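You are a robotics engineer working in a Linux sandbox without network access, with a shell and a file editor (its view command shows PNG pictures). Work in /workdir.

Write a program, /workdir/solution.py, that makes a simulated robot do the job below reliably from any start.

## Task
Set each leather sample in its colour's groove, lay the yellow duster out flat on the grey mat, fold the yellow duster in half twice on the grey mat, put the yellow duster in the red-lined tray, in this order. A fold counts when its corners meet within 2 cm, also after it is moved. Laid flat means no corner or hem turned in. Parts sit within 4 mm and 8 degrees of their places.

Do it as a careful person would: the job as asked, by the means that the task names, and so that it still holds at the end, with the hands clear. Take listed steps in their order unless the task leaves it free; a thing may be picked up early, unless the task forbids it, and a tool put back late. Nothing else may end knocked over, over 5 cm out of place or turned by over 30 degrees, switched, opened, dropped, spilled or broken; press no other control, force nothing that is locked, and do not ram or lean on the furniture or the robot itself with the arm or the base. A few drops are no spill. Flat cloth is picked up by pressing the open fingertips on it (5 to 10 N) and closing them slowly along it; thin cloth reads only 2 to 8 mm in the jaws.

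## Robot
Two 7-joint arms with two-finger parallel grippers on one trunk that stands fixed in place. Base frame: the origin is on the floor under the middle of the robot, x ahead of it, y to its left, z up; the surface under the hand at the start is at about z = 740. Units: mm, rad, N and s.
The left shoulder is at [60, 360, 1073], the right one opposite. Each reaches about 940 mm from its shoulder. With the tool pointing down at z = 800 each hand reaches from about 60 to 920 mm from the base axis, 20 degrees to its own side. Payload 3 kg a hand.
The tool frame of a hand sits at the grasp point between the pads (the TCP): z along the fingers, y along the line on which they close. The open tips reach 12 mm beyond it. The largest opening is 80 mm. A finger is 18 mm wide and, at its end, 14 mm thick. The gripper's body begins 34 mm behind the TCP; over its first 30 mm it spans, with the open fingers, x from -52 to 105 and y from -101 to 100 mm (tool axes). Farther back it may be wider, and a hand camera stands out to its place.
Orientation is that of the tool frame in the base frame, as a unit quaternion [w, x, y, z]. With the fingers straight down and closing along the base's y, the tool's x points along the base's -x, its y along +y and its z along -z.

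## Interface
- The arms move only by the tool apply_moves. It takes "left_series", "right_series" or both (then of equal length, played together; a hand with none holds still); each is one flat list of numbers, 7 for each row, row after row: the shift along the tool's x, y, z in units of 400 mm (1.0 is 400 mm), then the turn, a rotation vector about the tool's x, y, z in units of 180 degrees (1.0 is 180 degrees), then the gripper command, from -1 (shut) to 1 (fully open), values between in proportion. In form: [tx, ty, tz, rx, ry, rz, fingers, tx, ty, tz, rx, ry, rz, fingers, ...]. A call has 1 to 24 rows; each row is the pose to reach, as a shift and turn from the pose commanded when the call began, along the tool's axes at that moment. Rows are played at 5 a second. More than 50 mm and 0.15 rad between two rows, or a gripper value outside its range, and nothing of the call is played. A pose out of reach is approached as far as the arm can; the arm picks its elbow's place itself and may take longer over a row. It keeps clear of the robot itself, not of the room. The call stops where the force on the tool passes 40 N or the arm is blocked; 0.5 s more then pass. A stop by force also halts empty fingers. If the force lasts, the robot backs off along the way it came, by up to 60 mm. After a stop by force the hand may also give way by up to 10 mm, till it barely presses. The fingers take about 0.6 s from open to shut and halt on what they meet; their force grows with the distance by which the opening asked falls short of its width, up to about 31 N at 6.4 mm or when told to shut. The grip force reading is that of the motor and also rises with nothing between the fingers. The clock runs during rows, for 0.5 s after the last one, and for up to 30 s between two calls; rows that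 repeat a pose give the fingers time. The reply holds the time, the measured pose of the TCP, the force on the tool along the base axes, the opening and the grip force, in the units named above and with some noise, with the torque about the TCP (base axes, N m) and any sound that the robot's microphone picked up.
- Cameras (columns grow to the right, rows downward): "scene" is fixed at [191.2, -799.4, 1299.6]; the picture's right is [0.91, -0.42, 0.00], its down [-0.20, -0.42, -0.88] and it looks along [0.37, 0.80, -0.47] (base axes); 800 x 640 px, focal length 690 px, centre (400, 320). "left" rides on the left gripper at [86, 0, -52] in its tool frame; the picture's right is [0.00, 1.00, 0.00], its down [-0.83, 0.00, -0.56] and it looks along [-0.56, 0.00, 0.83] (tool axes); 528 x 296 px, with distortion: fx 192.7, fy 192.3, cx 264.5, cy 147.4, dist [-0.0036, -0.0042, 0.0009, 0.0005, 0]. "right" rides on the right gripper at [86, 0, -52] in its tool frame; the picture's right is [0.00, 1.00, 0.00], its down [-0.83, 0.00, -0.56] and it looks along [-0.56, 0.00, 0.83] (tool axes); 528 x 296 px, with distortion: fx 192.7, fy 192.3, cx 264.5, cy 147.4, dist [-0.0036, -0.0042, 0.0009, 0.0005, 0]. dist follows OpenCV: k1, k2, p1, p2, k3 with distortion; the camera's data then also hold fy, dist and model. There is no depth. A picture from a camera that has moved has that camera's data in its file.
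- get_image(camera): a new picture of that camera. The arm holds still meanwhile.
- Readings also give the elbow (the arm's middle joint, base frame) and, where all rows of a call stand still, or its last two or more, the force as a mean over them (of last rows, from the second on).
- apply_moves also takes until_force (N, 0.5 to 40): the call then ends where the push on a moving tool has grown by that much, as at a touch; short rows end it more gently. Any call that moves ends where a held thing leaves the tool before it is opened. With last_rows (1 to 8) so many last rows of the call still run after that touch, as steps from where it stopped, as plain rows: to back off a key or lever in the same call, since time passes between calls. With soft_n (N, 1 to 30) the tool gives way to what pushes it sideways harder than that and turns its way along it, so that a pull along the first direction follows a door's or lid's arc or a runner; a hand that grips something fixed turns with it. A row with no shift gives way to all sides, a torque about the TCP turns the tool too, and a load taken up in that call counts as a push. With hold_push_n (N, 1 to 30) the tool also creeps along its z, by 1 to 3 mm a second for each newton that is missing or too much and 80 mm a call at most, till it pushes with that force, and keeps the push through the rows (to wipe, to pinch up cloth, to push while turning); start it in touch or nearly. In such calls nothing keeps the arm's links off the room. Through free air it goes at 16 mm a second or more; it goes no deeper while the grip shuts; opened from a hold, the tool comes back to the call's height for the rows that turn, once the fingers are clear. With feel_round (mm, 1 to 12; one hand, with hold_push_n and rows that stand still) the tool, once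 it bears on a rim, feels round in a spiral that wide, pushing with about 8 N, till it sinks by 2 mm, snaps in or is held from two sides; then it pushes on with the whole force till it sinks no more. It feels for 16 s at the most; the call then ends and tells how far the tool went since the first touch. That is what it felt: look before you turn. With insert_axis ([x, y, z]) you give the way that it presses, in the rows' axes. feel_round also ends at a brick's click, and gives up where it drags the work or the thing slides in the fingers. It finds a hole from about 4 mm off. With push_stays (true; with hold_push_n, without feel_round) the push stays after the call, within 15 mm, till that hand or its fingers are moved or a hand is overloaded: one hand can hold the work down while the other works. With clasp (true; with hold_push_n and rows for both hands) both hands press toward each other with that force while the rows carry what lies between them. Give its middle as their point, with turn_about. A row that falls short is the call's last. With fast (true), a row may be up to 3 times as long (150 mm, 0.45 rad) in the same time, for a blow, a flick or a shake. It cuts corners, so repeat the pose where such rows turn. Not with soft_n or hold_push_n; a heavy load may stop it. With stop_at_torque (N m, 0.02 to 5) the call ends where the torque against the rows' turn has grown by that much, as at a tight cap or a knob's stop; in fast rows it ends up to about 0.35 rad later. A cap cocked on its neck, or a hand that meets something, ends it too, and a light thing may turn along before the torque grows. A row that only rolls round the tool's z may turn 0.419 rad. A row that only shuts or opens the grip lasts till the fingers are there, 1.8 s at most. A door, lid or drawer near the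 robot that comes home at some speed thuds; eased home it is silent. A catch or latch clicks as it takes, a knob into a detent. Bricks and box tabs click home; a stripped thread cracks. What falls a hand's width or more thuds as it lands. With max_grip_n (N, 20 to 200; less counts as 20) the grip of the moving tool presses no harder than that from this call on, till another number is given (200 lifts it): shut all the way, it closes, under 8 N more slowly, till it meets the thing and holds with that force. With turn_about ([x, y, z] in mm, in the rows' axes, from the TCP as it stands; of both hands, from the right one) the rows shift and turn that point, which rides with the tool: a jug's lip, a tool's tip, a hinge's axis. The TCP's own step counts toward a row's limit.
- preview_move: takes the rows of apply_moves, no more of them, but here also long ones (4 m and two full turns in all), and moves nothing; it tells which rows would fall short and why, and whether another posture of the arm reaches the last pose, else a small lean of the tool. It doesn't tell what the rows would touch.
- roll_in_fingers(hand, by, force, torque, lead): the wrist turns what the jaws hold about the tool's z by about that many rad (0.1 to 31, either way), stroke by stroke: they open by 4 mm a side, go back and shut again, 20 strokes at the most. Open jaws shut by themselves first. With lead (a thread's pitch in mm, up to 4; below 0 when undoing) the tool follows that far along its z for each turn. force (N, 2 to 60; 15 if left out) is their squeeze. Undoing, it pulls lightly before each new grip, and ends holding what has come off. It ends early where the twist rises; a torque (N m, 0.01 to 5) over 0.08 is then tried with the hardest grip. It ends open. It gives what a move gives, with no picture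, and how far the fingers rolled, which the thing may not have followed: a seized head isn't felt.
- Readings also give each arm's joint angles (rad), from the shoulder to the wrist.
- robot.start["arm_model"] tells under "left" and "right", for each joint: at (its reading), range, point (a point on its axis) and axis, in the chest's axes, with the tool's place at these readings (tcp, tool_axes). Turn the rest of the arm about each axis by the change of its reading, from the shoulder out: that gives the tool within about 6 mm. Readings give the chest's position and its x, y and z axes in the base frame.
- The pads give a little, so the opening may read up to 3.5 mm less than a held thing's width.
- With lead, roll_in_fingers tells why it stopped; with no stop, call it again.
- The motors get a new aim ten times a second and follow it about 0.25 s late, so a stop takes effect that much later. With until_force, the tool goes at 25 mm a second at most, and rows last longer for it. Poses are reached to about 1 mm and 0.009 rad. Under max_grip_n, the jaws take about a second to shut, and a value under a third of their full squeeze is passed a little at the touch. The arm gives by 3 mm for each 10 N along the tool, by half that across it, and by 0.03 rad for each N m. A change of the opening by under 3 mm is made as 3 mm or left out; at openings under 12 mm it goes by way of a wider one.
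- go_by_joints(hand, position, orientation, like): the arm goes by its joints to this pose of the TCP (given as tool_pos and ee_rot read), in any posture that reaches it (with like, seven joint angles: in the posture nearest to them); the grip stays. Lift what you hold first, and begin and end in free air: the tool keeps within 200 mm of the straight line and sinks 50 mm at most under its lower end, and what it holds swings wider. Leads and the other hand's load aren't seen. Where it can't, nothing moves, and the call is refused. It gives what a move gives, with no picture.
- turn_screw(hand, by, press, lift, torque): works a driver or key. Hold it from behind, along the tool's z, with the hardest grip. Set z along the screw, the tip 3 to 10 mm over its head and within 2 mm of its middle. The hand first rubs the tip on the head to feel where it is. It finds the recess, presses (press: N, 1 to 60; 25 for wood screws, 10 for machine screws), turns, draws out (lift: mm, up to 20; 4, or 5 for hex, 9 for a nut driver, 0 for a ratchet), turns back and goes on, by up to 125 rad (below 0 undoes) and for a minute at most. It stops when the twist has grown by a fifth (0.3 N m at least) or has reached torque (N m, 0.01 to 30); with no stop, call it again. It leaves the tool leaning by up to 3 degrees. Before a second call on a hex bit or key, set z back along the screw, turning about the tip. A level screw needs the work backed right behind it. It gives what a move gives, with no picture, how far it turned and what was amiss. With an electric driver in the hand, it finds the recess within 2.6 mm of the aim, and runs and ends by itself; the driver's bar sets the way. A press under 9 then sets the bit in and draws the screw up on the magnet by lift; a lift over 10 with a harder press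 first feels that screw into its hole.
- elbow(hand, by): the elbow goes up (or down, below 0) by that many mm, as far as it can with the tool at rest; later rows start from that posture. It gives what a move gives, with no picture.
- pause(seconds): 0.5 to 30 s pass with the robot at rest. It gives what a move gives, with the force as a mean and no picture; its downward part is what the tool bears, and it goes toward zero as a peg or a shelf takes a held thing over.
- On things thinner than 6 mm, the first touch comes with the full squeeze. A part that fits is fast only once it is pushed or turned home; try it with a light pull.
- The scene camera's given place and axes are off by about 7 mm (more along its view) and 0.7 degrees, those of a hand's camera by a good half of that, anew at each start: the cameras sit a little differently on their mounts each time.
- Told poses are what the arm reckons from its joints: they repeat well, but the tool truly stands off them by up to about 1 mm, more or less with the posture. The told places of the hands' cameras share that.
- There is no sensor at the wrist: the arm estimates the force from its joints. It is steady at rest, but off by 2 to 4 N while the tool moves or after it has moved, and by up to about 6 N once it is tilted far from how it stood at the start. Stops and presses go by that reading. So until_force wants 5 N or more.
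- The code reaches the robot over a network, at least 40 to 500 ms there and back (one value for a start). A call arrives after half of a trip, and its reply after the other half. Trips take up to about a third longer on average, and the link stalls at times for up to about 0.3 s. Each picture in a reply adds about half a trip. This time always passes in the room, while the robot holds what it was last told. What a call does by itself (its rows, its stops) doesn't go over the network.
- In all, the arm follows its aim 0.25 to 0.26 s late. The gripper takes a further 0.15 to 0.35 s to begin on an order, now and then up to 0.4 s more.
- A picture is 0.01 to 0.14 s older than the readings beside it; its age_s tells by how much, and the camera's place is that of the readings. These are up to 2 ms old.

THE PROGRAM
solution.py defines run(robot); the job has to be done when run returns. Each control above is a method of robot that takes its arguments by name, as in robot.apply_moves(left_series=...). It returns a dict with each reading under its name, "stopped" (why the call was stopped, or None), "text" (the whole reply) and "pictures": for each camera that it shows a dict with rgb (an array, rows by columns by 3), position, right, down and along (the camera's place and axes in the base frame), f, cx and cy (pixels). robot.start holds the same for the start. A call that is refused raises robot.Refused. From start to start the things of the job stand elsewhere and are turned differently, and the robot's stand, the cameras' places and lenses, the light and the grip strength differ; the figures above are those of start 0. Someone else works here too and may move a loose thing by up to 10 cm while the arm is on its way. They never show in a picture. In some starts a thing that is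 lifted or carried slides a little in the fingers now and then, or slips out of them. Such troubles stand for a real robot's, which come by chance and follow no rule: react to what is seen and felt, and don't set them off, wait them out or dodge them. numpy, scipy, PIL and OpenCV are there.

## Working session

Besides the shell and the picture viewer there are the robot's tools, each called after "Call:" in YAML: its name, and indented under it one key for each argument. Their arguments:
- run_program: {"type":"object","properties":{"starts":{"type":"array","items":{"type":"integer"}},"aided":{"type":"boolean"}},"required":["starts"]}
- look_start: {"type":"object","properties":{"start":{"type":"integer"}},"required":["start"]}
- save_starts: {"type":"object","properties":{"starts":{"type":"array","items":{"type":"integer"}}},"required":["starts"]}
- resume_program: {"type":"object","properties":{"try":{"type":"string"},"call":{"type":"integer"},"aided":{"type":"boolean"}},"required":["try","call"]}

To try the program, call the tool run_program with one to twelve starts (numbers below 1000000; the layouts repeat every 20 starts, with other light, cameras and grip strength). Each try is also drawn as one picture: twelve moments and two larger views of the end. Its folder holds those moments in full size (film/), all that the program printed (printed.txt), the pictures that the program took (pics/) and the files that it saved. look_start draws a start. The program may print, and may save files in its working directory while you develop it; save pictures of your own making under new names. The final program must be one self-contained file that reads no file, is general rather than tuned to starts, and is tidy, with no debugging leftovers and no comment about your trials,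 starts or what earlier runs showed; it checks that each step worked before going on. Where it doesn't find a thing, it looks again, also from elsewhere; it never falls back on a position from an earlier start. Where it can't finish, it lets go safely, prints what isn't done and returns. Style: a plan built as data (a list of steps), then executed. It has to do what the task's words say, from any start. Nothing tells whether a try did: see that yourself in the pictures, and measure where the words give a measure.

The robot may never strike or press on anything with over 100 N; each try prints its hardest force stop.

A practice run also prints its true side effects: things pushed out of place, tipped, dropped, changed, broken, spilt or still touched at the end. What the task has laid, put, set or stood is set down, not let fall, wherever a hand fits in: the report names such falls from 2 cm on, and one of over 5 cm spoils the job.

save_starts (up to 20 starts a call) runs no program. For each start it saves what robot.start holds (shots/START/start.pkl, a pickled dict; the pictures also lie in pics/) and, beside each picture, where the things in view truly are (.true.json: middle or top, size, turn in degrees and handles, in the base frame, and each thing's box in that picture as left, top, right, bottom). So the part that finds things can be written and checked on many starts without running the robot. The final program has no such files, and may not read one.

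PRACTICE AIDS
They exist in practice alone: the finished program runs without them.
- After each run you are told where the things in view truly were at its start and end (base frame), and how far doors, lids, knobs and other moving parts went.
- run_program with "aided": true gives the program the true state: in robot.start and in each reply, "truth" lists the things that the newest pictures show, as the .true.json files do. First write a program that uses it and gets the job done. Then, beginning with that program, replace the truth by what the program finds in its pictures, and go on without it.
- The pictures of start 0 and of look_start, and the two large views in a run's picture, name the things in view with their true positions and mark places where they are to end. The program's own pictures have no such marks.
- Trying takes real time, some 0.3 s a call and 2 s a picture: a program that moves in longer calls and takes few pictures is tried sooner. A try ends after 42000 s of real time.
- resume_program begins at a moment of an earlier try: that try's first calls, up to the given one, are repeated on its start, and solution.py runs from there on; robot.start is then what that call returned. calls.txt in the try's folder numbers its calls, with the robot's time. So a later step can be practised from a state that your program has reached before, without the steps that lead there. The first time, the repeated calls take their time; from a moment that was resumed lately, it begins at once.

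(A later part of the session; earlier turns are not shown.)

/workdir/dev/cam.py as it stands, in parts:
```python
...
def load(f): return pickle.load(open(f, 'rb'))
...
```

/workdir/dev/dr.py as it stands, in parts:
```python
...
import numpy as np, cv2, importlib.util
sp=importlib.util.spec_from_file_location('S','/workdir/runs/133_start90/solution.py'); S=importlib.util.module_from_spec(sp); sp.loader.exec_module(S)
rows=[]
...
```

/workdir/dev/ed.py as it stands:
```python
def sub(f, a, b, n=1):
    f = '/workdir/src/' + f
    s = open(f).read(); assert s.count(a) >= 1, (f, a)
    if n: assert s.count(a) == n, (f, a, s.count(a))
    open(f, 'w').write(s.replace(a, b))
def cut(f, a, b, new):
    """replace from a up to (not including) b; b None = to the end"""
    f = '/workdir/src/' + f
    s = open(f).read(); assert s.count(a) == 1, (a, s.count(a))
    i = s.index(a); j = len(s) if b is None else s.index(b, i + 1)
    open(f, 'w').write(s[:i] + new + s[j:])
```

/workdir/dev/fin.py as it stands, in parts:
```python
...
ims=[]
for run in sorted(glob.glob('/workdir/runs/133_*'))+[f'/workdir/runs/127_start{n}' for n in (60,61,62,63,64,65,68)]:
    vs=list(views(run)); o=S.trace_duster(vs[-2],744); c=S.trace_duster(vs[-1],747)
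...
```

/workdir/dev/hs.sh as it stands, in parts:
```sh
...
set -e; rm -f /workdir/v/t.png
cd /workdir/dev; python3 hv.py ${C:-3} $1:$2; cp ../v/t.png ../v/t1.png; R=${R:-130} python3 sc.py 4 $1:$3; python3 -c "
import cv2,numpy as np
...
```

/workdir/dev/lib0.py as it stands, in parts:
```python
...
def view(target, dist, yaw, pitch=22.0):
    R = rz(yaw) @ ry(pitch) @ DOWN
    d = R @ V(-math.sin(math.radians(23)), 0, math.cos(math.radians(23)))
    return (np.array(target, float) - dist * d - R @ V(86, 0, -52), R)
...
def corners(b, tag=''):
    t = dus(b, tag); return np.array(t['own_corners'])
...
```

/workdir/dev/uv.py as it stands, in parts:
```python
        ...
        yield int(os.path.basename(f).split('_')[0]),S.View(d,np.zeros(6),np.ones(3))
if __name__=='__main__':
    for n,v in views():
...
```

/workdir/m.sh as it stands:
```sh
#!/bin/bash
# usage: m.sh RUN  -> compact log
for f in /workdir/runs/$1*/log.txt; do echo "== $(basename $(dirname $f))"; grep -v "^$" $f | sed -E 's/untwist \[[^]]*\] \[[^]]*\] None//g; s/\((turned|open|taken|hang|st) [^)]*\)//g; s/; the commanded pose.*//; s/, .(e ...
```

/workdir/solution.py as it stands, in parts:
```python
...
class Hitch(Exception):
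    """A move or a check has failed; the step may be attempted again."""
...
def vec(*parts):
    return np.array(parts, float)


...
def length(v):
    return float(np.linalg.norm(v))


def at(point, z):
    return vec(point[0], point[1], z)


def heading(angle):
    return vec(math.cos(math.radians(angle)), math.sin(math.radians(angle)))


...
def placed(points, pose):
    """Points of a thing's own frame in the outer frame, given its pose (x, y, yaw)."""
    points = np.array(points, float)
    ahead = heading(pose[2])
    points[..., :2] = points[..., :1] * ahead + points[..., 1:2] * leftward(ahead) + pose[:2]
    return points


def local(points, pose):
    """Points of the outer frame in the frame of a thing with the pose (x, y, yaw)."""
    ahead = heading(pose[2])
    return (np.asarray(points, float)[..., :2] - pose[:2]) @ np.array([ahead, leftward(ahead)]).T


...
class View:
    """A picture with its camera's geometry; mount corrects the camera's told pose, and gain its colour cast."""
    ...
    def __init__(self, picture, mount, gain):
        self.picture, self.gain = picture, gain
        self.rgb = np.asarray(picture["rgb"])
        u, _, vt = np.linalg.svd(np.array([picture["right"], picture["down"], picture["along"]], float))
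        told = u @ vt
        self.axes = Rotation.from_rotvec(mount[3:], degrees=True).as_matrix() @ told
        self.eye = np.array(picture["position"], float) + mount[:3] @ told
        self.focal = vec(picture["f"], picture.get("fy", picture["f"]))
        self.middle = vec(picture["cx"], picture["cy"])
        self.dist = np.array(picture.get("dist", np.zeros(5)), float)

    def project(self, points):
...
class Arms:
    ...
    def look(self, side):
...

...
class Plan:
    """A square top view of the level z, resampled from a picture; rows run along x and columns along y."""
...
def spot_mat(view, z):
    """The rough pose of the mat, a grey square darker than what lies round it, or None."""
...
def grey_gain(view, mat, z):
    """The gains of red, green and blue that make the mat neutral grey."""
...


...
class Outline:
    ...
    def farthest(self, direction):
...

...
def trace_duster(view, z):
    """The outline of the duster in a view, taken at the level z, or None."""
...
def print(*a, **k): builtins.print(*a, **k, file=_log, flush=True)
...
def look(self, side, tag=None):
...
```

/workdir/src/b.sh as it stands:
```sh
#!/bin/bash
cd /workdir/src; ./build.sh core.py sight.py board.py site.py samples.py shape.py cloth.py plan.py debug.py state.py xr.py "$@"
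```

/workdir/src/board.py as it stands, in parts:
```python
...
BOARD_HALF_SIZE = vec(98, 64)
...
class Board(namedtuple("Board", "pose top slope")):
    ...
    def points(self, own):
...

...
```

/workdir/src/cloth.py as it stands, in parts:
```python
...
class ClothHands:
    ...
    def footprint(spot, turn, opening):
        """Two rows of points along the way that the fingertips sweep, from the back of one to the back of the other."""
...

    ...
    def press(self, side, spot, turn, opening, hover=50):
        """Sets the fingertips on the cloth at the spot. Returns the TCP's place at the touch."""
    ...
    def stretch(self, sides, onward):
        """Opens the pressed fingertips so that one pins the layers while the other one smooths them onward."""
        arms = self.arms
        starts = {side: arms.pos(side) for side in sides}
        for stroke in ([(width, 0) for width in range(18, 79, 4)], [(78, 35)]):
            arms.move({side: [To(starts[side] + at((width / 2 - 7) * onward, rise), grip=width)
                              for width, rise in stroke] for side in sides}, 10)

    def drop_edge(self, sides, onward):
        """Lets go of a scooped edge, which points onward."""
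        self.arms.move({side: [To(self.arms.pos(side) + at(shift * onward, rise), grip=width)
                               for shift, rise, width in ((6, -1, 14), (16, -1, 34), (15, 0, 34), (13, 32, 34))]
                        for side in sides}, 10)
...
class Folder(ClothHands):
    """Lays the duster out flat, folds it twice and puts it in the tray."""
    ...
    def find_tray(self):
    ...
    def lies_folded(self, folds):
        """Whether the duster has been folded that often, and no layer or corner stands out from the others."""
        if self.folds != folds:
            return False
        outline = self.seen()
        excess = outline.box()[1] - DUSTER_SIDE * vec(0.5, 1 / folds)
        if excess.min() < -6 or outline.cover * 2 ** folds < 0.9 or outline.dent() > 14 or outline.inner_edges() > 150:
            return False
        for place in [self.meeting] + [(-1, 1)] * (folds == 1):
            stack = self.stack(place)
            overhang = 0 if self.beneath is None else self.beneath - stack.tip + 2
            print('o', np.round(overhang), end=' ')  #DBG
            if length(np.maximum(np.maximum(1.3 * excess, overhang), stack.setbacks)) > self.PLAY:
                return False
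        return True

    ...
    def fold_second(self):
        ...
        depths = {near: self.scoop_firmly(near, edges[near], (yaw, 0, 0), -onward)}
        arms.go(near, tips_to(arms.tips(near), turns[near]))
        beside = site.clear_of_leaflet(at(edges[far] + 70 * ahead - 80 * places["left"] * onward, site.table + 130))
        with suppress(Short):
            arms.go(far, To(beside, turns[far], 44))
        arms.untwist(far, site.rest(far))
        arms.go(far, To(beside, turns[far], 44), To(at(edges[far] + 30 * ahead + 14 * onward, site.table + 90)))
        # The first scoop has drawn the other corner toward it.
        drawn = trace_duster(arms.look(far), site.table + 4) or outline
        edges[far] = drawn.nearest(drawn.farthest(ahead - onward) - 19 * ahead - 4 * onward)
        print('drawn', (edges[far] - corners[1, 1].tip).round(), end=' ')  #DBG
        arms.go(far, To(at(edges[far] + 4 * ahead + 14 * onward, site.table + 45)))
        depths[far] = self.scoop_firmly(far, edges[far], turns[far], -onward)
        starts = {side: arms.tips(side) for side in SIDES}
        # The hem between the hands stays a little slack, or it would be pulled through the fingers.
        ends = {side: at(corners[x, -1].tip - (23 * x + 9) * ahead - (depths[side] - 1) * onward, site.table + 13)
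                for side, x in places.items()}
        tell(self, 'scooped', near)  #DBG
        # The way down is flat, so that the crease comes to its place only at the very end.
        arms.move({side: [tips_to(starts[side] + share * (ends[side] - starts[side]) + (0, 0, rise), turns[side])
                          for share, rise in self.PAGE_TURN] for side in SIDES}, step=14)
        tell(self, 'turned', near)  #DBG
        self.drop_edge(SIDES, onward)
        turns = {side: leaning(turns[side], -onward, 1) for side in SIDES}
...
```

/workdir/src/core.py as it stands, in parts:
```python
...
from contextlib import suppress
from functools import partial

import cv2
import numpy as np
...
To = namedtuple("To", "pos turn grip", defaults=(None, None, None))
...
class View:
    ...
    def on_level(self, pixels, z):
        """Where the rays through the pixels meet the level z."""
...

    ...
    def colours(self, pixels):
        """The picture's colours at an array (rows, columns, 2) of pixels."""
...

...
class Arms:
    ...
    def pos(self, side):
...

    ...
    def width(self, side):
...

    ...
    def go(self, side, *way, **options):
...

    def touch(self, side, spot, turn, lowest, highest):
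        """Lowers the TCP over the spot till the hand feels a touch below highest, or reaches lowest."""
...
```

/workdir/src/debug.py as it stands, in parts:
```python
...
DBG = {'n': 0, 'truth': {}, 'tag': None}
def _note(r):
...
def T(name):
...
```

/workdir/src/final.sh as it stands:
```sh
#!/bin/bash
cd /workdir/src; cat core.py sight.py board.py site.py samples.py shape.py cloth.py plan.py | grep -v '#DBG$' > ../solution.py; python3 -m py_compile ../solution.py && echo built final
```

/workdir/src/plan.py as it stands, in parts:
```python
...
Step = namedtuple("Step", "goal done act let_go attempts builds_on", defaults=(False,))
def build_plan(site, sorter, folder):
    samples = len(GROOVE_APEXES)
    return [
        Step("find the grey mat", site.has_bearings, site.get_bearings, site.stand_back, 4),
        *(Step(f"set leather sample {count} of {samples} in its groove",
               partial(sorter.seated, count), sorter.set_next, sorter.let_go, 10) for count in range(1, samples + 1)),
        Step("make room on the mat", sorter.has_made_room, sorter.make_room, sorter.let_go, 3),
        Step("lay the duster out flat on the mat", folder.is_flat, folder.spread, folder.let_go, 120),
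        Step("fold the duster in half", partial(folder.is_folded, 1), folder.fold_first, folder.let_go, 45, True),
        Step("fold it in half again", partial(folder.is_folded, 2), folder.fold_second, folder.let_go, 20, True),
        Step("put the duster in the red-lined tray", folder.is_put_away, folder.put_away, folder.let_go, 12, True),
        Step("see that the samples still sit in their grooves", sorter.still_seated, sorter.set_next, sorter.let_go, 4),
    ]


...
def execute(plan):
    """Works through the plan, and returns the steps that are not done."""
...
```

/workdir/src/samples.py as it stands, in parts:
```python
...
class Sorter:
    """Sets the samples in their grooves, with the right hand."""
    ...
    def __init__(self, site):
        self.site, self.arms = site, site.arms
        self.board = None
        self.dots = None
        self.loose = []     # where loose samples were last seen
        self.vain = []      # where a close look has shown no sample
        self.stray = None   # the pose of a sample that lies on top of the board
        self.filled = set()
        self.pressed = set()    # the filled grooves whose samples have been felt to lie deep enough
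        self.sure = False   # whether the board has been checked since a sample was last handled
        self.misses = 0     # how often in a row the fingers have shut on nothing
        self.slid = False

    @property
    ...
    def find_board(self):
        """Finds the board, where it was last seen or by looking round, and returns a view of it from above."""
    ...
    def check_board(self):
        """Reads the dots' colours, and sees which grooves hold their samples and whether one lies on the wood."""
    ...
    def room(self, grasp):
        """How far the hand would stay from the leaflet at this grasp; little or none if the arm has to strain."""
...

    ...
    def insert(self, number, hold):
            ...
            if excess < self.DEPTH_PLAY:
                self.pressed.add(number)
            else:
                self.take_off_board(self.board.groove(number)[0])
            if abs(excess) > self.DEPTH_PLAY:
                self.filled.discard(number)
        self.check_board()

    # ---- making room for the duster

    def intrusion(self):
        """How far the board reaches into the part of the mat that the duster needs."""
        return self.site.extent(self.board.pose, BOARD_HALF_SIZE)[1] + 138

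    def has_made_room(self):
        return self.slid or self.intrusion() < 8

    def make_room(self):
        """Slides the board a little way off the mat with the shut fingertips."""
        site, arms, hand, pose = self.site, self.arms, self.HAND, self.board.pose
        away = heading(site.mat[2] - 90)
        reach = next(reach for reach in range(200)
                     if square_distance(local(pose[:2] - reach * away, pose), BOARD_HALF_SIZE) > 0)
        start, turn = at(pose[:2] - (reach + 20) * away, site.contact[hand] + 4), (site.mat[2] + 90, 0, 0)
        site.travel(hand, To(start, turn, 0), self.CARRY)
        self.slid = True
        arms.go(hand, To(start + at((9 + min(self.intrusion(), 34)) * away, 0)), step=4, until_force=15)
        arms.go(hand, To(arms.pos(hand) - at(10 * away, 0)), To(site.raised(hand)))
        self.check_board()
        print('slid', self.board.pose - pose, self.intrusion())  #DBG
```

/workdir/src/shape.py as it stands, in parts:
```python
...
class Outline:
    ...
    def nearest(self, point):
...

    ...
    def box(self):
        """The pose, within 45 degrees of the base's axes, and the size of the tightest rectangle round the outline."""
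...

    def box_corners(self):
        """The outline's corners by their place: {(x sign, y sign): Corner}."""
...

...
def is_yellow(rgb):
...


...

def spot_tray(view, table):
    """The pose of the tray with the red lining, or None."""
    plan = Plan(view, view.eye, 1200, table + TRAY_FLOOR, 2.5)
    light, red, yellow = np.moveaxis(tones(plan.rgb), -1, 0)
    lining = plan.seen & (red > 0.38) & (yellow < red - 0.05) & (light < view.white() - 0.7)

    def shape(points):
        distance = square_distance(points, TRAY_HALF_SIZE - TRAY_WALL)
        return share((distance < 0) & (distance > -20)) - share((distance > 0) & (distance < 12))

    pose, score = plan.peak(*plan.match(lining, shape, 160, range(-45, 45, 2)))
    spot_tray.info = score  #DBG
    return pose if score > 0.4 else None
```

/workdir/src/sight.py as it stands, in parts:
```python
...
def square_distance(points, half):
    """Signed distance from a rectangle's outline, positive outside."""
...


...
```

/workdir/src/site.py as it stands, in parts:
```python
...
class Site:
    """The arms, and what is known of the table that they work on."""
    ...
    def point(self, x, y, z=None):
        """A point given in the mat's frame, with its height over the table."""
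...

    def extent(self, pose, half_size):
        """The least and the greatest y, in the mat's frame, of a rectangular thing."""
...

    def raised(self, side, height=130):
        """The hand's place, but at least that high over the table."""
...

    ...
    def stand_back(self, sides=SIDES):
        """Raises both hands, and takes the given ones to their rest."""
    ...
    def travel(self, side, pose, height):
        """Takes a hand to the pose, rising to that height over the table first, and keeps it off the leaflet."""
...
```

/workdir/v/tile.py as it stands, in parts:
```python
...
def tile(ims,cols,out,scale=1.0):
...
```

Call:
resume_program:
  try: "133_start91"
  call: 562
  aided: true

```text
start 91: the program ran to its end; ended at 1115 s after 16 calls; force stops 0; side effects: duster is still touched; picture: runs/135_start91/film.png
truly, at the start (base frame, mm): grooved sample board middle [393.0, -357.0, 746.0], turned -93.0 degrees; tan leather sample middle [653.0, -246.0, 747.0], turned 10.0 degrees; black leather sample middle [545.0, -410.0, 745.0], turned -144.0 degrees; red leather sample middle [682.0, -372.0, 745.0], turned 88.0 degrees; teal leather sample middle [573.0, -249.0, 746.0], turned -123.0 degrees; brown studded leather sample middle [655.0, -444.0, 745.0], turned -78.0 degrees; silver glitter leather sample middle [602.0, -327.0, 745.0], turned -103.0 degrees; pink glitter leather sample middle [742.0, -276.0, 745.0], turned 170.0 degrees; yellow duster middle [680.0, 304.0, 756.0], its own corners [[787.0, 344.0, 741.0], [781.0, 276.0, 757.0], [591.0, 284.0, 741.0], [663.0, 390.0, 742.0]], 27% lying open; grey mat top [517.0, -40.0, 742.0], turned 90.0 degrees; cloth tray top [418.0, 291.0, 744.0], turned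 -90.0 degrees; red-lined tray middle [418.0, 291.0, 752.0], turned -90.0 degrees
truly, at the end (base frame, mm): grooved sample board middle [392.0, -356.0, 746.0], turned -93.0 degrees; tan leather sample middle [396.0, -281.0, 753.0], turned -93.0 degrees; black leather sample middle [395.0, -306.0, 753.0], turned -93.0 degrees; red leather sample middle [393.0, -331.0, 753.0], turned -93.0 degrees; teal leather sample middle [392.0, -356.0, 753.0], turned -94.0 degrees; brown studded leather sample middle [391.0, -381.0, 753.0], turned -94.0 degrees; silver glitter leather sample middle [390.0, -406.0, 753.0], turned -94.0 degrees; pink glitter leather sample middle [387.0, -431.0, 753.0], turned -93.0 degrees; yellow duster middle [504.0, -46.0, 747.0], its own corners [[440.0, -192.0, 743.0], [438.0, -184.0, 746.0], [436.0, 56.0, 744.0], [438.0, 55.0, 747.0]], 45% lying open; grey mat top [517.0, -40.0, 742.0], turned 90.0 degrees; red-lined tray middle [418.0, 291.0, 752.0], turned -90.0 degrees
```

```bash
cd /workdir; cat runs/135_start91/log.txt | sed 's/array//g' | cut -c1-400; python3 - <<'E'
import cv2,sys
sys.path.insert(0,'v'); from tile import tile
R='runs/135_start91/'
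tile([cv2.resize(cv2.imread(R+f'sc_{t}.png')[...,::-1][260:460,280:480],(400,400)) for t in 'ab']+[cv2.imread(R+'pl_1000.png')[:400,:400,::-1].copy(),cv2.resize(cv2.imread(R+'pl_x.png')[:296,116:412,::-1],(400,400))],4,'v/t.png',0.9)
E
```

```text
(585, 94, 830) [685.  96. 850.] [(744, ([534., 100.])), (754, ([548.,  99.])), (764, ([562.,  99.])), (774, ([576.,  99.])), (784, ([592.,  98.]))]
(600, 94, 920) [699.  96. 940.] [(744, ([538., 101.])), (754, ([547., 100.])), (764, ([555., 100.])), (774, ([563., 100.])), (784, ([572.,  98.]))]
(590, 94, 1000) [ 689.   96. 1019.] [(744, ([542., 102.])), (754, ([548., 101.])), (764, ([552., 102.])), (774, ([558., 100.])), (784, ([564., 100.]))]
(630, 20, 960) [729.  23. 980.] [(744, ([537., 106.])), (754, ([546., 103.])), (764, ([554.,  98.])), (774, ([561.,  96.])), (784, ([570.,  92.]))]
(585, 94, 830) [685.  95. 850.] [(744, ([534., 100.])), (754, ([549.,  99.])), (764, ([563.,  99.])), (774, ([577.,  98.])), (784, ([590.,  99.]))]
```

View /workdir/v/t.png

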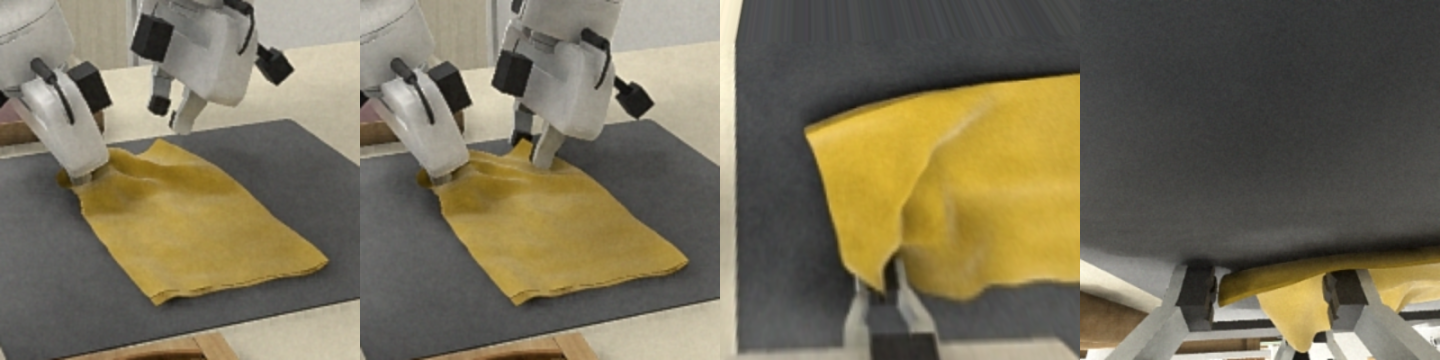

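```bash
cd /workdir && cat > dev/dr2.py <<'E'
import sys,glob,json,os
import numpy as np, cv2, importlib.util
sys.path.insert(0,'/workdir/v'); from tile import tile
sp=importlib.util.spec_from_file_location('S','/workdir/runs/133_start90/solution.py'); S=importlib.util.module_from_spec(sp); sp.loader.exec_module(S)
def V(f,g=np.ones(3)): d=json.load(open(f[:-3]+'json')); d['rgb']=cv2.imread(f)[...,::-1].copy(); return S.View(d,np.zeros(6),g)
def gain(run,side):
    v=V(sorted(glob.glob(run+f'/pics/0*_{side}.png'))[2]); m=S.spot_mat(v,742); return S.grey_gain(v,m,742)
if __name__=='__main__':
  ims=[]
  for a in '91:588 87:1302 97:889 95:1196 95:2229 92:1408 90:668 91:773 92:541 92:943'.split():
    r,n=a.split(':'); run='/workdir/runs/133_start'+r; f=glob.glob(run+f'/pics/{n}_*.png')[0]
    v=V(f,gain(run,f.split('_')[-1][:-4])); o=S.trace_duster(v,744); im=v.rgb.copy()
    for p in v.project(np.c_[o.points,np.full(len(o.points),744)]): cv2.circle(im,tuple(p.round().astype(int)),0,(255,0,0),1)
    cv2.circle(im,tuple(v.project(S.at(o.farthest(S.vec(1,1)),744)).round().astype(int)),4,(0,255,0),1)
    im=im[100:230,220:528].copy(); cv2.putText(im,a,(2,14),0,0.5,(255,0,255),1); ims.append(im)
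  tile(ims,4,'/workdir/v/t.png',1.1)
E
python3 dev/dr2.py
```

```text
(no output)
```

View /workdir/v/t.png

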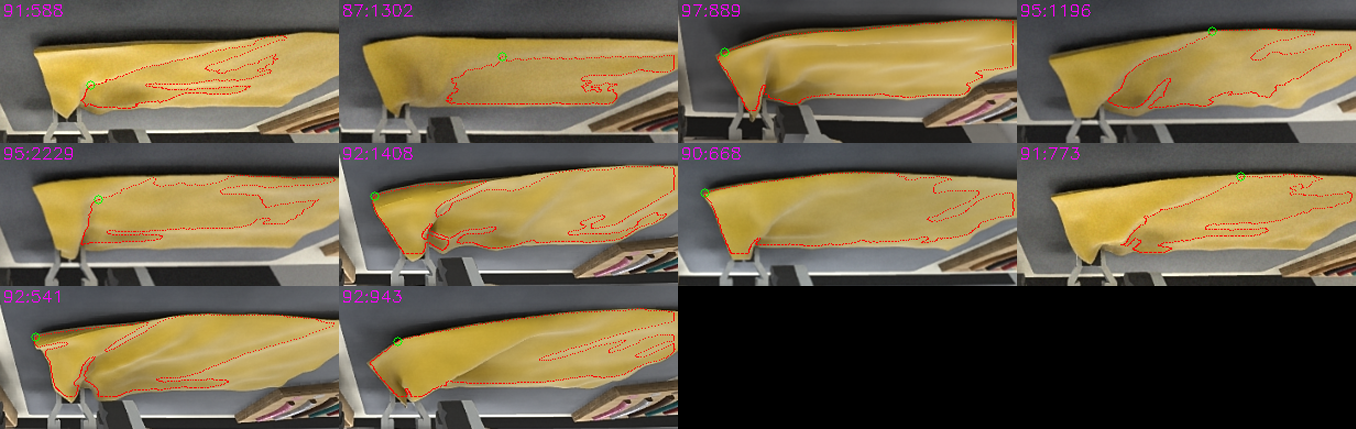

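```bash
cd /workdir/src && PYTHONPATH=../dev python3 - <<'E'
from ed import *
sub('shape.py','''def spot_tray(view, table):''','''def spot_left_edge(view, corner, inset, z):
    """The point of the cloth's left edge that lies inset short of its far corner, which had the pose corner before."""
    plan = Plan(view, corner, 180, z, 1.0)
    cloth = local(plan.xy[ndimage.binary_erosion(plan.seen & is_yellow(plan.rgb), iterations=2)], corner)
    cloth = cloth[cloth.max(1) < 20]
    if not len(cloth) or cloth.sum(1).max() < -75:
        raise Hitch("the duster's corner is not where it lay")
    x = cloth[np.argmax(cloth.sum(1)), 0] + 1 - inset
    y = cloth[np.abs(cloth[:, 0] - x) < 2, 1].max(initial=-12) + 1
    return placed(vec(max(x, -3 * inset), y), corner)


def spot_tray(view, table):''',1)
sub('cloth.py','''        drawn = trace_duster(arms.look(far), site.table + 4) or outline
        edges[far] = drawn.nearest(drawn.farthest(ahead - onward) - 19 * ahead - 4 * onward)
''','''        edges[far] = spot_left_edge(arms.look(far), np.r_[corners[1, 1].tip, yaw], 19, site.table + 4)
''',1)
E
./final.sh; cd /workdir; cat > dev/dr3.py <<'E'
import sys; sys.path.insert(0,'/workdir/dev')
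from dr2 import *
sp=importlib.util.spec_from_file_location('N','/workdir/solution.py'); N=importlib.util.module_from_spec(sp); sp.loader.exec_module(N)
ims=[];D=[]
for run in sorted(glob.glob('/workdir/runs/133_*')+glob.glob('/workdir/runs/127_*')):
    fs=sorted(glob.glob(run+'/pics/*.png'),key=lambda f:int(os.path.basename(f).split('_')[0])); ds=[json.load(open(f[:-3]+'json')) for f in fs]
    G={s:gain(run,s) for s in ('left','right')}
    W=lambda i:V(fs[i],G[fs[i].split('_')[-1][:-4]])
    sv=[i for i,d in enumerate(ds) if 985<d['position'][2]<1010 and 'left' in fs[i]]
    for i,d in enumerate(ds):
        if d['along'][0]<-0.78 and 840<d['position'][2]<860:
            o=S.trace_duster(W(max(j for j in sv if j<i)),744); c=o.box_corners(); yaw=o.box()[0][2]; ahead,onward=S.heading(yaw),S.heading(yaw-90)
            v=W(i); dr=S.trace_duster(v,744); tip=dr.farthest(ahead-onward); e=dr.nearest(tip-19*ahead-4*onward)
            n=N.spot_left_edge(v,np.r_[c[1,1].tip,yaw],19,744)
            if S.length(n-e)<5: D.append(n-e); continue
            im=v.rgb.copy()
            for p,col in ((e,(255,0,0)),(n,(0,255,0))): cv2.circle(im,tuple(v.project(S.at(p,744)).round().astype(int)),3,col,1)
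            im=im[100:220,220:380].copy(); cv2.putText(im,run[-2:]+':'+os.path.basename(fs[i])[:4],(2,14),0,0.4,(255,0,255),1); ims.append(im)
print(len(D),np.mean(D,0),np.std(D,0),len(ims))
tile(ims,6,'/workdir/v/t.png',1.4)
E
python3 dev/dr3.py
```

```text
built final
48 [ 0.04330531 -0.32772623] [1.35799597 0.52080775] 12
```

View /workdir/v/t.png

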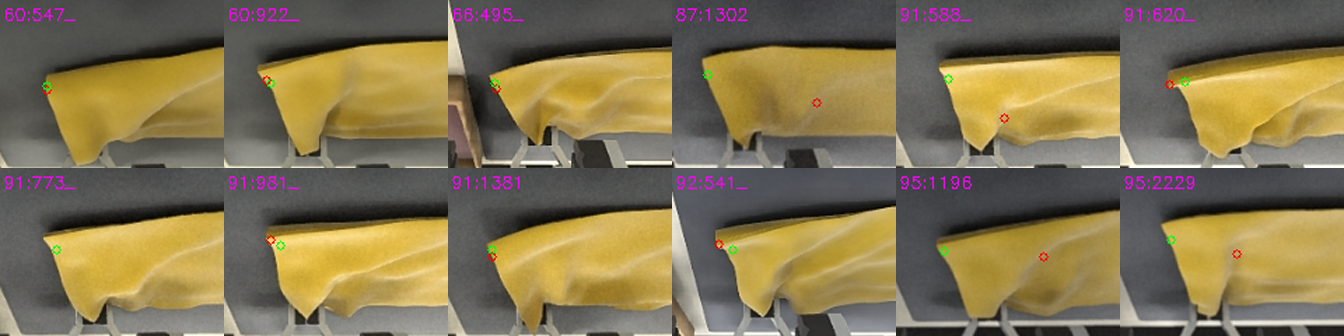

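```bash
cd /workdir/src && PYTHONPATH=../dev python3 - <<'E'
from ed import *
sub('shape.py','''    y = cloth[np.abs(cloth[:, 0] - x) < 2, 1].max(initial=-12) + 1
''','''    y = cloth[np.abs(cloth[:, 0] - x) < 10, 1].max(initial=-12)
''',1)
sub('cloth.py','''        starts = {side: arms.pos(side) for side in sides}
        for stroke in ([(width, 0) for width in range(18, 79, 4)], [(78, 35)]):
''','''        starts = {side: arms.pos(side) for side in sides}

        def fits(width):
            return all(self.room(self.footprint(start[:2] + (width / 2 - 7) * onward, arms.turn(side), width)) > 2
                       for side, start in starts.items())

        widths = [18, *takewhile(fits, range(22, 79, 4))]
        for stroke in ([(width, 0) for width in widths], [(widths[-1], 35)]):
''',1)
sub('core.py','from functools import partial\n','from functools import partial\nfrom itertools import takewhile\n',1)
sub('cloth.py','- (depths[side] - 1) * onward, site.table + 13)','- (depths[side] - 3) * onward, site.table + 13)',1)
s=open('samples.py').read()
i=s.index('    # ---- making room for the duster')
s=s[:i]+'''    # ---- making room for the duster

    def slide_board(self, direction, distance):
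        """Pushes the board with the shut fingertips; the direction is a bearing in the mat's frame."""
        site, arms, hand, pose = self.site, self.arms, self.HAND, self.board.pose
        onward, turn = heading(site.mat[2] + direction), (site.mat[2] - direction, 0, 0)
        fingers = placed([(x, y) for x in (-9, 9) for y in (-14, 0, 14)], np.r_[pose[:2], turn[0]])
        reach = next(reach for reach in range(200)
                     if square_distance(local(fingers - reach * onward, pose), BOARD_HALF_SIZE).min() > 0)
        start = at(pose[:2] - (reach + 10) * onward, site.contact[hand] + 4)
        site.travel(hand, To(start + (0, 0, 20), turn, 0), self.CARRY + 20)
        if arms.touch(hand, start, turn, start[2], start[2] + 14)[2] > start[2] + 4:
            raise Hitch("the fingers find no room beside the board")
        arms.go(hand, To(start + at((10 + distance) * onward, 0)), step=4, until_force=15)
        arms.go(hand, To(arms.pos(hand) - at(10 * onward, 0)), To(site.raised(hand)))

    def intrusion(self):
        """How far the board reaches into the part of the mat that the duster needs."""
        return self.site.extent(self.board.pose, BOARD_HALF_SIZE)[1] + 138

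    def has_made_room(self):
        return self.slid > 0 or self.intrusion() < 8

    def make_room(self):
        distance = min(self.intrusion(), 34)
        self.slide_board(-90, distance)
        self.slid = distance
        pose = self.board.pose  #DBG
        self.check_board()
        print('slid', self.board.pose - pose, self.intrusion())  #DBG

    def is_back(self):
        return self.slid == 0

    def slide_back(self):
        self.site.stand_back(["left"])
        self.find_board()
        self.slide_board(90, self.slid)
        self.slid = 0
'''
s=s.replace("        self.slid = False\n","        self.slid = 0       # how far the board has been pushed aside\n")
open('samples.py','w').write(s)
sub('plan.py','''        Step("see that the samples''','''        Step("slide the board back to its place", sorter.is_back, sorter.slide_back, sorter.let_go, 3),
        Step("see that the samples''',1)
E
./final.sh; cd ..; python3 dev/dr3.py
```

```text
built final
49 [0.0120796 0.2343259] [1.57443832 0.74645758] 11
```

View /workdir/v/t.png

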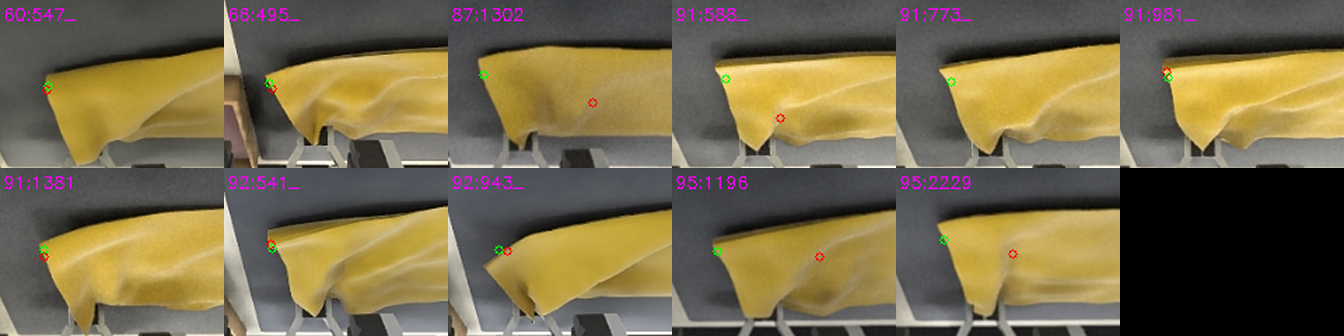

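```bash
cd /workdir && cat > dev/fin2.py <<'E'
import sys; sys.path.insert(0,'/workdir/dev')
from dr2 import *
import pickle, itertools
from scipy import ndimage
def stack(self, rough, ways):
    near = self.points[np.linalg.norm(self.points - self.nearest(rough), axis=1) < 50]
    tip, steps, setbacks = (near @ ways.T).min(0) @ ways, np.arange(-6, 45, 0.5), []
    for inward, along in (ways, ways[::-1]):
        grid = S.at(tip, self.z) + steps[:, None, None] * S.at(along, 0) + steps[:, None] * S.at(inward, 0)
        rgb = self.view.colours(self.view.project(grid))
        rise = ndimage.gaussian_filter(np.log(rgb[..., :2].mean(-1) + 8), (3, 2), order=(0, 1))
        edges = (rise > 0.009) & (rise == ndimage.maximum_filter1d(rise, 9))
        edges &= ndimage.distance_transform_edt(S.is_yellow(rgb)) > 10
        setbacks.append([np.median((edges * steps).max(1)[(steps > a) & (steps < b)]) for a,b in ((8,34),(6,20))])
    return np.array(setbacks).T
TR={90:(13.7,9.8),91:(19.6,12.7),92:(18.3,14.9),93:(18.7,15.1),94:(12.2,8.1),95:(19,9.2),96:(14.2,8.9),97:(12.4,12.1),98:(20.7,16.2),99:(13.2,8.6),86:(12.7,7),87:(15.9,10.4),60:(20.5,11)}
rows=[]
def ev(name,v1,v2,t,place=None):
    o=S.trace_duster(v1,744); c=S.trace_duster(v2,747)
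    if o is None or c is None or o.cover>0.3: return
    mid=v2.on_level([[264,110]],744)[0][:2]; bc=o.box_corners(); place=min(bc,key=lambda p:S.length(bc[p].tip-mid))
    tip,yaw=bc[place].tip,o.box()[0][2]; ways=-np.array(place)[:,None]*[S.heading(yaw),S.heading(yaw+90)]
    s=stack(c,tip,ways); ex=1.3*(o.box()[1]-149)
    if '_' not in name: ex*=0
    rows.append((t[0],'%s true %.1f h %.1f | old %.1f new %.1f'%(name,*t,S.length(np.maximum(s[0],ex)),S.length(np.maximum(s.max(0),ex)))))
for n,t in TR.items():
    run=glob.glob(f'/workdir/runs/1[23][37]_start{n}')[0]; g=gain(run,'left')
    fs=sorted(glob.glob(run+'/pics/*_left.png'),key=lambda f:int(os.path.basename(f).split('_')[0]))
    ev(str(n),V(fs[-2],g),V(fs[-1],g),t)
for run in sorted(glob.glob('/workdir/runs/11[69]_*')):
    fs=sorted(glob.glob(run+'/[0-9]*_l_*.pkl'))
    for a,b in zip(fs,fs[1:]):
        if b.endswith('stack.pkl') and not a.endswith('stack.pkl'):
            da,db=(pickle.load(open(f,'rb')) for f in (a,b))
            c=np.array([t for t in db['truth'] if t['name'].startswith('yellow')][0]['own_corners'])
            P=list(itertools.combinations(c,2))
            ev(run[-11:],*(S.View(d,d['mount'],d['gain']) for d in (da,db)),(max(S.length(p-q) for p,q in P),max(S.length((p-q)[:2]) for p,q in P)))
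for r in sorted(rows): print(r[1])
E
python3 dev/fin2.py | sed 's/_start/_/'
```

```text
119_40 true 11.2 h 9.5 | old 9.1 new 9.1
94 true 12.2 h 8.1 | old 7.0 new 7.5
97 true 12.4 h 12.1 | old 11.0 new 11.0
119_42 true 12.4 h 8.2 | old 10.9 new 10.9
86 true 12.7 h 7.0 | old 5.5 new 5.5
99 true 13.2 h 8.6 | old 0.0 new 0.0
119_51 true 13.6 h 13.6 | old 9.0 new 9.0
90 true 13.7 h 9.8 | old 7.0 new 7.0
96 true 14.2 h 8.9 | old 11.5 new 11.5
119_40 true 14.5 h 8.9 | old 8.4 new 8.4
119_51 true 14.9 h 11.2 | old 11.0 new 11.4
119_50 true 15.1 h 9.9 | old 12.7 new 13.2
116_41 true 15.8 h 15.8 | old 12.3 new 12.3
87 true 15.9 h 10.4 | old 6.5 new 6.5
119_50 true 15.9 h 7.1 | old 4.6 new 4.6
119_54 true 16.0 h 7.8 | old 9.4 new 9.4
119_49 true 16.3 h 16.2 | old 14.2 new 14.2
116_48 true 16.3 h 12.0 | old 6.5 new 6.5
119_40 true 16.6 h 13.9 | old 11.1 new 11.4
116_53 true 17.5 h 11.7 | old 11.3 new 11.3
119_54 true 18.1 h 12.6 | old 10.7 new 10.7
92 true 18.3 h 14.9 | old 10.0 new 11.0
119_42 true 18.6 h 14.1 | old 11.0 new 11.0
93 true 18.7 h 15.1 | old 11.5 new 11.5
119_45 true 18.9 h 18.9 | old 16.3 new 16.3
95 true 19.0 h 9.2 | old 0.0 new 0.0
116_44 true 19.0 h 15.3 | old 11.5 new 11.5
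91 true 19.6 h 12.7 | old 10.7 new 11.6
119_42 true 19.7 h 14.9 | old 16.1 new 16.5
116_55 true 19.8 h 13.3 | old 15.7 new 16.5
116_44 true 20.4 h 15.6 | old 17.2 new 17.2
119_57 true 20.4 h 19.2 | old 21.8 new 22.6
60 true 20.5 h 11.0 | old 12.2 new 12.6
98 true 20.7 h 16.2 | old 10.5 new 11.0
119_40 true 20.9 h 19.7 | old 9.9 new 9.9
119_50 true 21.0 h 13.6 | old 13.9 new 14.6
119_42 true 21.3 h 12.0 | old 12.1 new 12.1
116_44 true 21.7 h 19.2 | old 13.2 new 13.2
119_57 true 22.1 h 18.6 | old 9.2 new 9.2
116_41 true 23.4 h 21.6 | old 15.9 new 15.9
116_44 true 23.5 h 18.0 | old 15.3 new 15.8
119_54 true 23.5 h 18.1 | old 17.9 new 17.9
116_48 true 23.6 h 19.7 | old 15.0 new 15.0
116_48 true 25.8 h 23.3 | old 18.1 new 18.1
119_49 true 30.5 h 30.5 | old 10.4 new 10.4
116_52 true 31.3 h 31.1 | old 13.2 new 13.2
119_42 true 42.6 h 40.9 | old 17.3 new 17.3
```

```bash
cd /workdir/src && PYTHONPATH=../dev python3 - <<'E'
from ed import *
sub('cloth.py','''            if length(np.maximum(np.maximum(1.3 * excess, overhang), stack.setbacks)) > self.PLAY:
''','''            # A top layer that ends short counts for more, since its corner also stays up on the others.
            if length(np.maximum(np.maximum(1.3 * excess, overhang), 1.25 * stack.setbacks)) > self.PLAY:
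''',1)
sub('plan.py','folder.let_go, 120)','folder.let_go, 160)',1)
sub('plan.py','folder.let_go, 45, True)','folder.let_go, 60, True)',1)
sub('plan.py','folder.let_go, 20, True)','folder.let_go, 28, True)',1)
sub('plan.py','folder.let_go, 12, True)','folder.let_go, 15, True)',1)
E
cat > x36.py <<'E'
def run(robot):
  try:
    _note(robot.start)
    site = Site(robot); fo = Folder(site); so = Sorter(site)
    plan = build_plan(site, so, fo)
    if execute(plan[:1]): return
    so.check_board(); print(T('grooved')['centre'], T('grooved')['yaw']); print(execute(plan[8:9]), so.slid); print(T('grooved')['centre'], T('grooved')['yaw'])
    fo.find_tray(); site.stand_back()
    spot = site.point(-95, fo.site.extent(site.board, BOARD_HALF_SIZE)[1] + 60)[:2]
    fo.press('right', spot, (0, -20, 0), 14, 38); fo.stretch(['right'], vec(0, -1)); print('w', site.arms.width('right'))
    so.check_board(); print(T('grooved')['centre'], T('grooved')['yaw'])
    print(execute(plan[13:14])); so.check_board(); print(T('grooved')['centre'], T('grooved')['yaw'])
  except Exception as e: print(traceback.format_exc()[-400:])
E
./b.sh x36.py
```

```text
built
```

Call:
run_program:
  starts: [92,97,86]
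  aided: true

```text
start 92: the program ran to its end; ended at 132 s after 68 calls; force stops 0; side effects: none; picture: runs/136_start92/film.png
truly, at the start (base frame, mm): grooved sample board middle [358.0, -151.0, 748.0], turned 107.0 degrees; tan leather sample middle [635.0, -360.0, 745.0], turned 64.0 degrees; black leather sample middle [515.0, -279.0, 745.0], turned -91.0 degrees; red leather sample middle [630.0, -275.0, 745.0], turned 91.0 degrees; teal leather sample middle [551.0, -185.0, 745.0], turned -93.0 degrees; brown studded leather sample middle [495.0, -333.0, 745.0], turned -116.0 degrees; silver glitter leather sample middle [548.0, -241.0, 745.0], turned -88.0 degrees; pink glitter leather sample middle [647.0, -195.0, 745.0], turned 137.0 degrees; yellow duster middle [670.0, 343.0, 758.0], its own corners [[750.0, 363.0, 741.0], [762.0, 293.0, 752.0], [581.0, 367.0, 741.0], [661.0, 433.0, 741.0]], 25% lying open; grey mat top [467.0, 60.0, 742.0], turned 90.0 degrees; cloth tray top [373.0, 379.0, 744.0], turned -86.0 degrees; red-lined tray middle [373.0, 379.0, 752.0], turned -86.0 degrees; sample leaflet middle [817.0, -173.0, 873.0], turned -90.0 degrees; folded teal t-shirt middle [422.0, -502.0, 771.0], turned -89.0 degrees; folded teal t-shirt middle [425.0, -498.0, 750.0], turned -91.0 degrees
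truly, at the end (base frame, mm): grooved sample board middle [357.0, -153.0, 748.0], turned 101.0 degrees; tan leather sample middle [635.0, -360.0, 745.0], turned 64.0 degrees; black leather sample middle [515.0, -279.0, 745.0], turned -91.0 degrees; red leather sample middle [630.0, -275.0, 745.0], turned 91.0 degrees; teal leather sample middle [551.0, -185.0, 745.0], turned -93.0 degrees; brown studded leather sample middle [495.0, -333.0, 745.0], turned -116.0 degrees; silver glitter leather sample middle [548.0, -241.0, 745.0], turned -88.0 degrees; pink glitter leather sample middle [647.0, -195.0, 745.0], turned 137.0 degrees; yellow duster middle [670.0, 343.0, 758.0], its own corners [[750.0, 363.0, 741.0], [762.0, 293.0, 752.0], [581.0, 367.0, 741.0], [661.0, 433.0, 741.0]], 25% lying open; grey mat top [467.0, 60.0, 742.0], turned 90.0 degrees; cloth tray top [373.0, 379.0, 744.0], turned -86.0 degrees; red-lined tray middle [373.0, 379.0, 752.0], turned -86.0 degrees; folded teal t-shirt middle [422.0, -502.0, 771.0], turned -89.0 degrees; folded teal t-shirt middle [425.0, -498.0, 750.0], turned -91.0 degrees; sample leaflet middle [817.0, -173.0, 873.0], turned -90.0 degrees; blue-lined tray middle [632.0, -505.0, 750.0], turned -90.0 degrees

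start 97: the program ran to its end; ended at 117 s after 72 calls; force stops 0; side effects: none; picture: runs/136_start97/film.png
truly, at the start (base frame, mm): grooved sample board middle [455.0, -207.0, 748.0], turned 109.0 degrees; tan leather sample middle [721.0, -306.0, 745.0], turned -86.0 degrees; black leather sample middle [648.0, -363.0, 745.0], turned 3.0 degrees; red leather sample middle [726.0, -351.0, 745.0], turned -96.0 degrees; teal leather sample middle [716.0, -422.0, 745.0], turned -35.0 degrees; brown studded leather sample middle [557.0, -373.0, 745.0], turned -47.0 degrees; silver glitter leather sample middle [623.0, -258.0, 745.0], turned -69.0 degrees; pink glitter leather sample middle [785.0, -120.0, 745.0], turned 2.0 degrees; yellow duster middle [738.0, 325.0, 758.0], its own corners [[808.0, 362.0, 741.0], [825.0, 292.0, 745.0], [664.0, 362.0, 741.0], [753.0, 414.0, 741.0]], 22% lying open; grey mat top [567.0, 10.0, 742.0], turned 90.0 degrees; cloth tray top [481.0, 327.0, 744.0], turned -85.0 degrees; red-lined tray middle [481.0, 327.0, 752.0], turned -85.0 degrees
truly, at the end (base frame, mm): grooved sample board middle [454.0, -208.0, 748.0], turned 102.0 degrees; tan leather sample middle [721.0, -306.0, 745.0], turned -86.0 degrees; black leather sample middle [648.0, -363.0, 745.0], turned 3.0 degrees; red leather sample middle [726.0, -351.0, 745.0], turned -96.0 degrees; teal leather sample middle [716.0, -422.0, 745.0], turned -35.0 degrees; brown studded leather sample middle [557.0, -373.0, 745.0], turned -47.0 degrees; silver glitter leather sample middle [623.0, -258.0, 745.0], turned -69.0 degrees; pink glitter leather sample middle [785.0, -120.0, 745.0], turned 2.0 degrees; yellow duster middle [738.0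, 325.0, 758.0], its own corners [[808.0, 362.0, 741.0], [825.0, 292.0, 745.0], [664.0, 362.0, 741.0], [753.0, 414.0, 741.0]], 22% lying open; grey mat top [567.0, 10.0, 742.0], turned 90.0 degrees; cloth tray top [481.0, 327.0, 744.0], turned -85.0 degrees; red-lined tray middle [481.0, 327.0, 752.0], turned -85.0 degrees; folded teal t-shirt middle [522.0, -552.0, 771.0], turned -89.0 degrees; folded teal t-shirt middle [525.0, -548.0, 750.0], turned -91.0 degrees; sample leaflet middle [925.0, -190.0, 873.0], turned -89.0 degrees; blue-lined tray middle [732.0, -555.0, 750.0], turned -90.0 degrees

start 86: the program ran to its end; ended at 116 s after 66 calls; force stops 0; side effects: none; picture: runs/136_start86/film.png
truly, at the start (base frame, mm): grooved sample board middle [345.0, -317.0, 748.0], turned -80.0 degrees; tan leather sample middle [697.0, -302.0, 745.0], turned 176.0 degrees; black leather sample middle [543.0, -418.0, 745.0], turned -80.0 degrees; red leather sample middle [642.0, -485.0, 745.0], turned -106.0 degrees; teal leather sample middle [505.0, -327.0, 745.0], turned -99.0 degrees; brown studded leather sample middle [439.0, -485.0, 745.0], turned -79.0 degrees; silver glitter leather sample middle [499.0, -376.0, 745.0], turned -85.0 degrees; pink glitter leather sample middle [604.0, -336.0, 745.0], turned -35.0 degrees; yellow duster middle [638.0, 241.0, 757.0], its own corners [[724.0, 275.0, 741.0], [723.0, 190.0, 741.0], [563.0, 280.0, 741.0], [645.0, 333.0, 741.0]], 22% lying open; grey mat top [467.0, -90.0, 742.0], turned 90.0 degrees; cloth tray top [387.0, 206.0, 744.0], turned -91.0 degrees; red-lined tray middle [387.0, 206.0, 752.0], turned -91.0 degrees; sample leaflet middle [816.0, -305.0, 873.0], turned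 -90.0 degrees; folded teal t-shirt middle [423.0, -652.0, 771.0], turned -89.0 degrees; folded teal t-shirt middle [426.0, -648.0, 750.0], turned -91.0 degrees; blue-lined tray middle [632.0, -655.0, 750.0], turned -90.0 degrees
truly, at the end (base frame, mm): grooved sample board middle [345.0, -316.0, 748.0], turned -83.0 degrees; tan leather sample middle [697.0, -302.0, 745.0], turned 176.0 degrees; black leather sample middle [543.0, -418.0, 745.0], turned -80.0 degrees; red leather sample middle [642.0, -485.0, 745.0], turned -106.0 degrees; teal leather sample middle [505.0, -327.0, 745.0], turned -99.0 degrees; brown studded leather sample middle [439.0, -485.0, 745.0], turned -79.0 degrees; silver glitter leather sample middle [499.0, -376.0, 745.0], turned -85.0 degrees; pink glitter leather sample middle [604.0, -336.0, 745.0], turned -35.0 degrees; yellow duster middle [638.0, 241.0, 757.0], its own corners [[724.0, 275.0, 741.0], [723.0, 190.0, 741.0], [563.0, 280.0, 741.0], [645.0, 333.0, 741.0]], 22% lying open; grey mat top [467.0, -90.0, 742.0], turned 90.0 degrees; cloth tray top [387.0, 206.0, 744.0], turned -91.0 degrees; red-lined tray middle [387.0, 206.0, 752.0], turned -91.0 degrees; folded teal t-shirt middle [423.0, -652.0, 771.0], turned -89.0 degrees; folded teal t-shirt middle [426.0, -648.0, 750.0], turned -91.0 degrees; sample leaflet middle [816.0, -305.0, 873.0], turned -90.0 degrees; blue-lined tray middle [632.0, -655.0, 750.0], turned -90.0 degrees
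```

```bash
cd /workdir; ./m.sh 136
```

```text
== 136_start86
get_bearings: left [] 754.6 right [] 754.3 check [] stray 0.03
[345.0, -317.0, 748.0] -80.0
make_room: check [] stray 0.02
slid [ -0.97 -17.89 -0.94] 1.0947574197509482
[] 19.759346867658152
[344.0, -334.0, 748.0] -81.0
w 54.3
 check [] stray 0.03
[344.0, -334.0, 748.0] -81.0
slide_back: []
 check [] stray 0.03
[345.0, -316.0, 748.0] -83.0
== 136_start92
get_bearings: left [] 754.5 right [] 754.5 check [] stray 0.03
[358.0, -151.0, 748.0] 107.0
make_room: check [] stray 0.04
slid [ -2.33 -31.14 -3.46] 5.857214363435247
[] 34
[356.0, -182.0, 748.0] 104.0
w 54.0
check [] stray 0.05
[356.0, -182.0, 748.0] 104.0
slide_back: []
check [] stray 0.05
[357.0, -153.0, 748.0] 101.0
== 136_start97
get_bearings: left [] 754.8 right [] 754.4 check [] stray 0.06
[455.0, -207.0, 748.0] 109.0
make_room: check [] stray 0.05
slid [ -1.88 -31.31 -3.91] 1.4764268732471635
[] 34
[453.0, -239.0, 748.0] 105.0
w 50.3
check [] stray 0.06
[453.0, -239.0, 748.0] 105.0
slide_back: []
check [] stray 0.03
[454.0, -208.0, 748.0] 102.0
```

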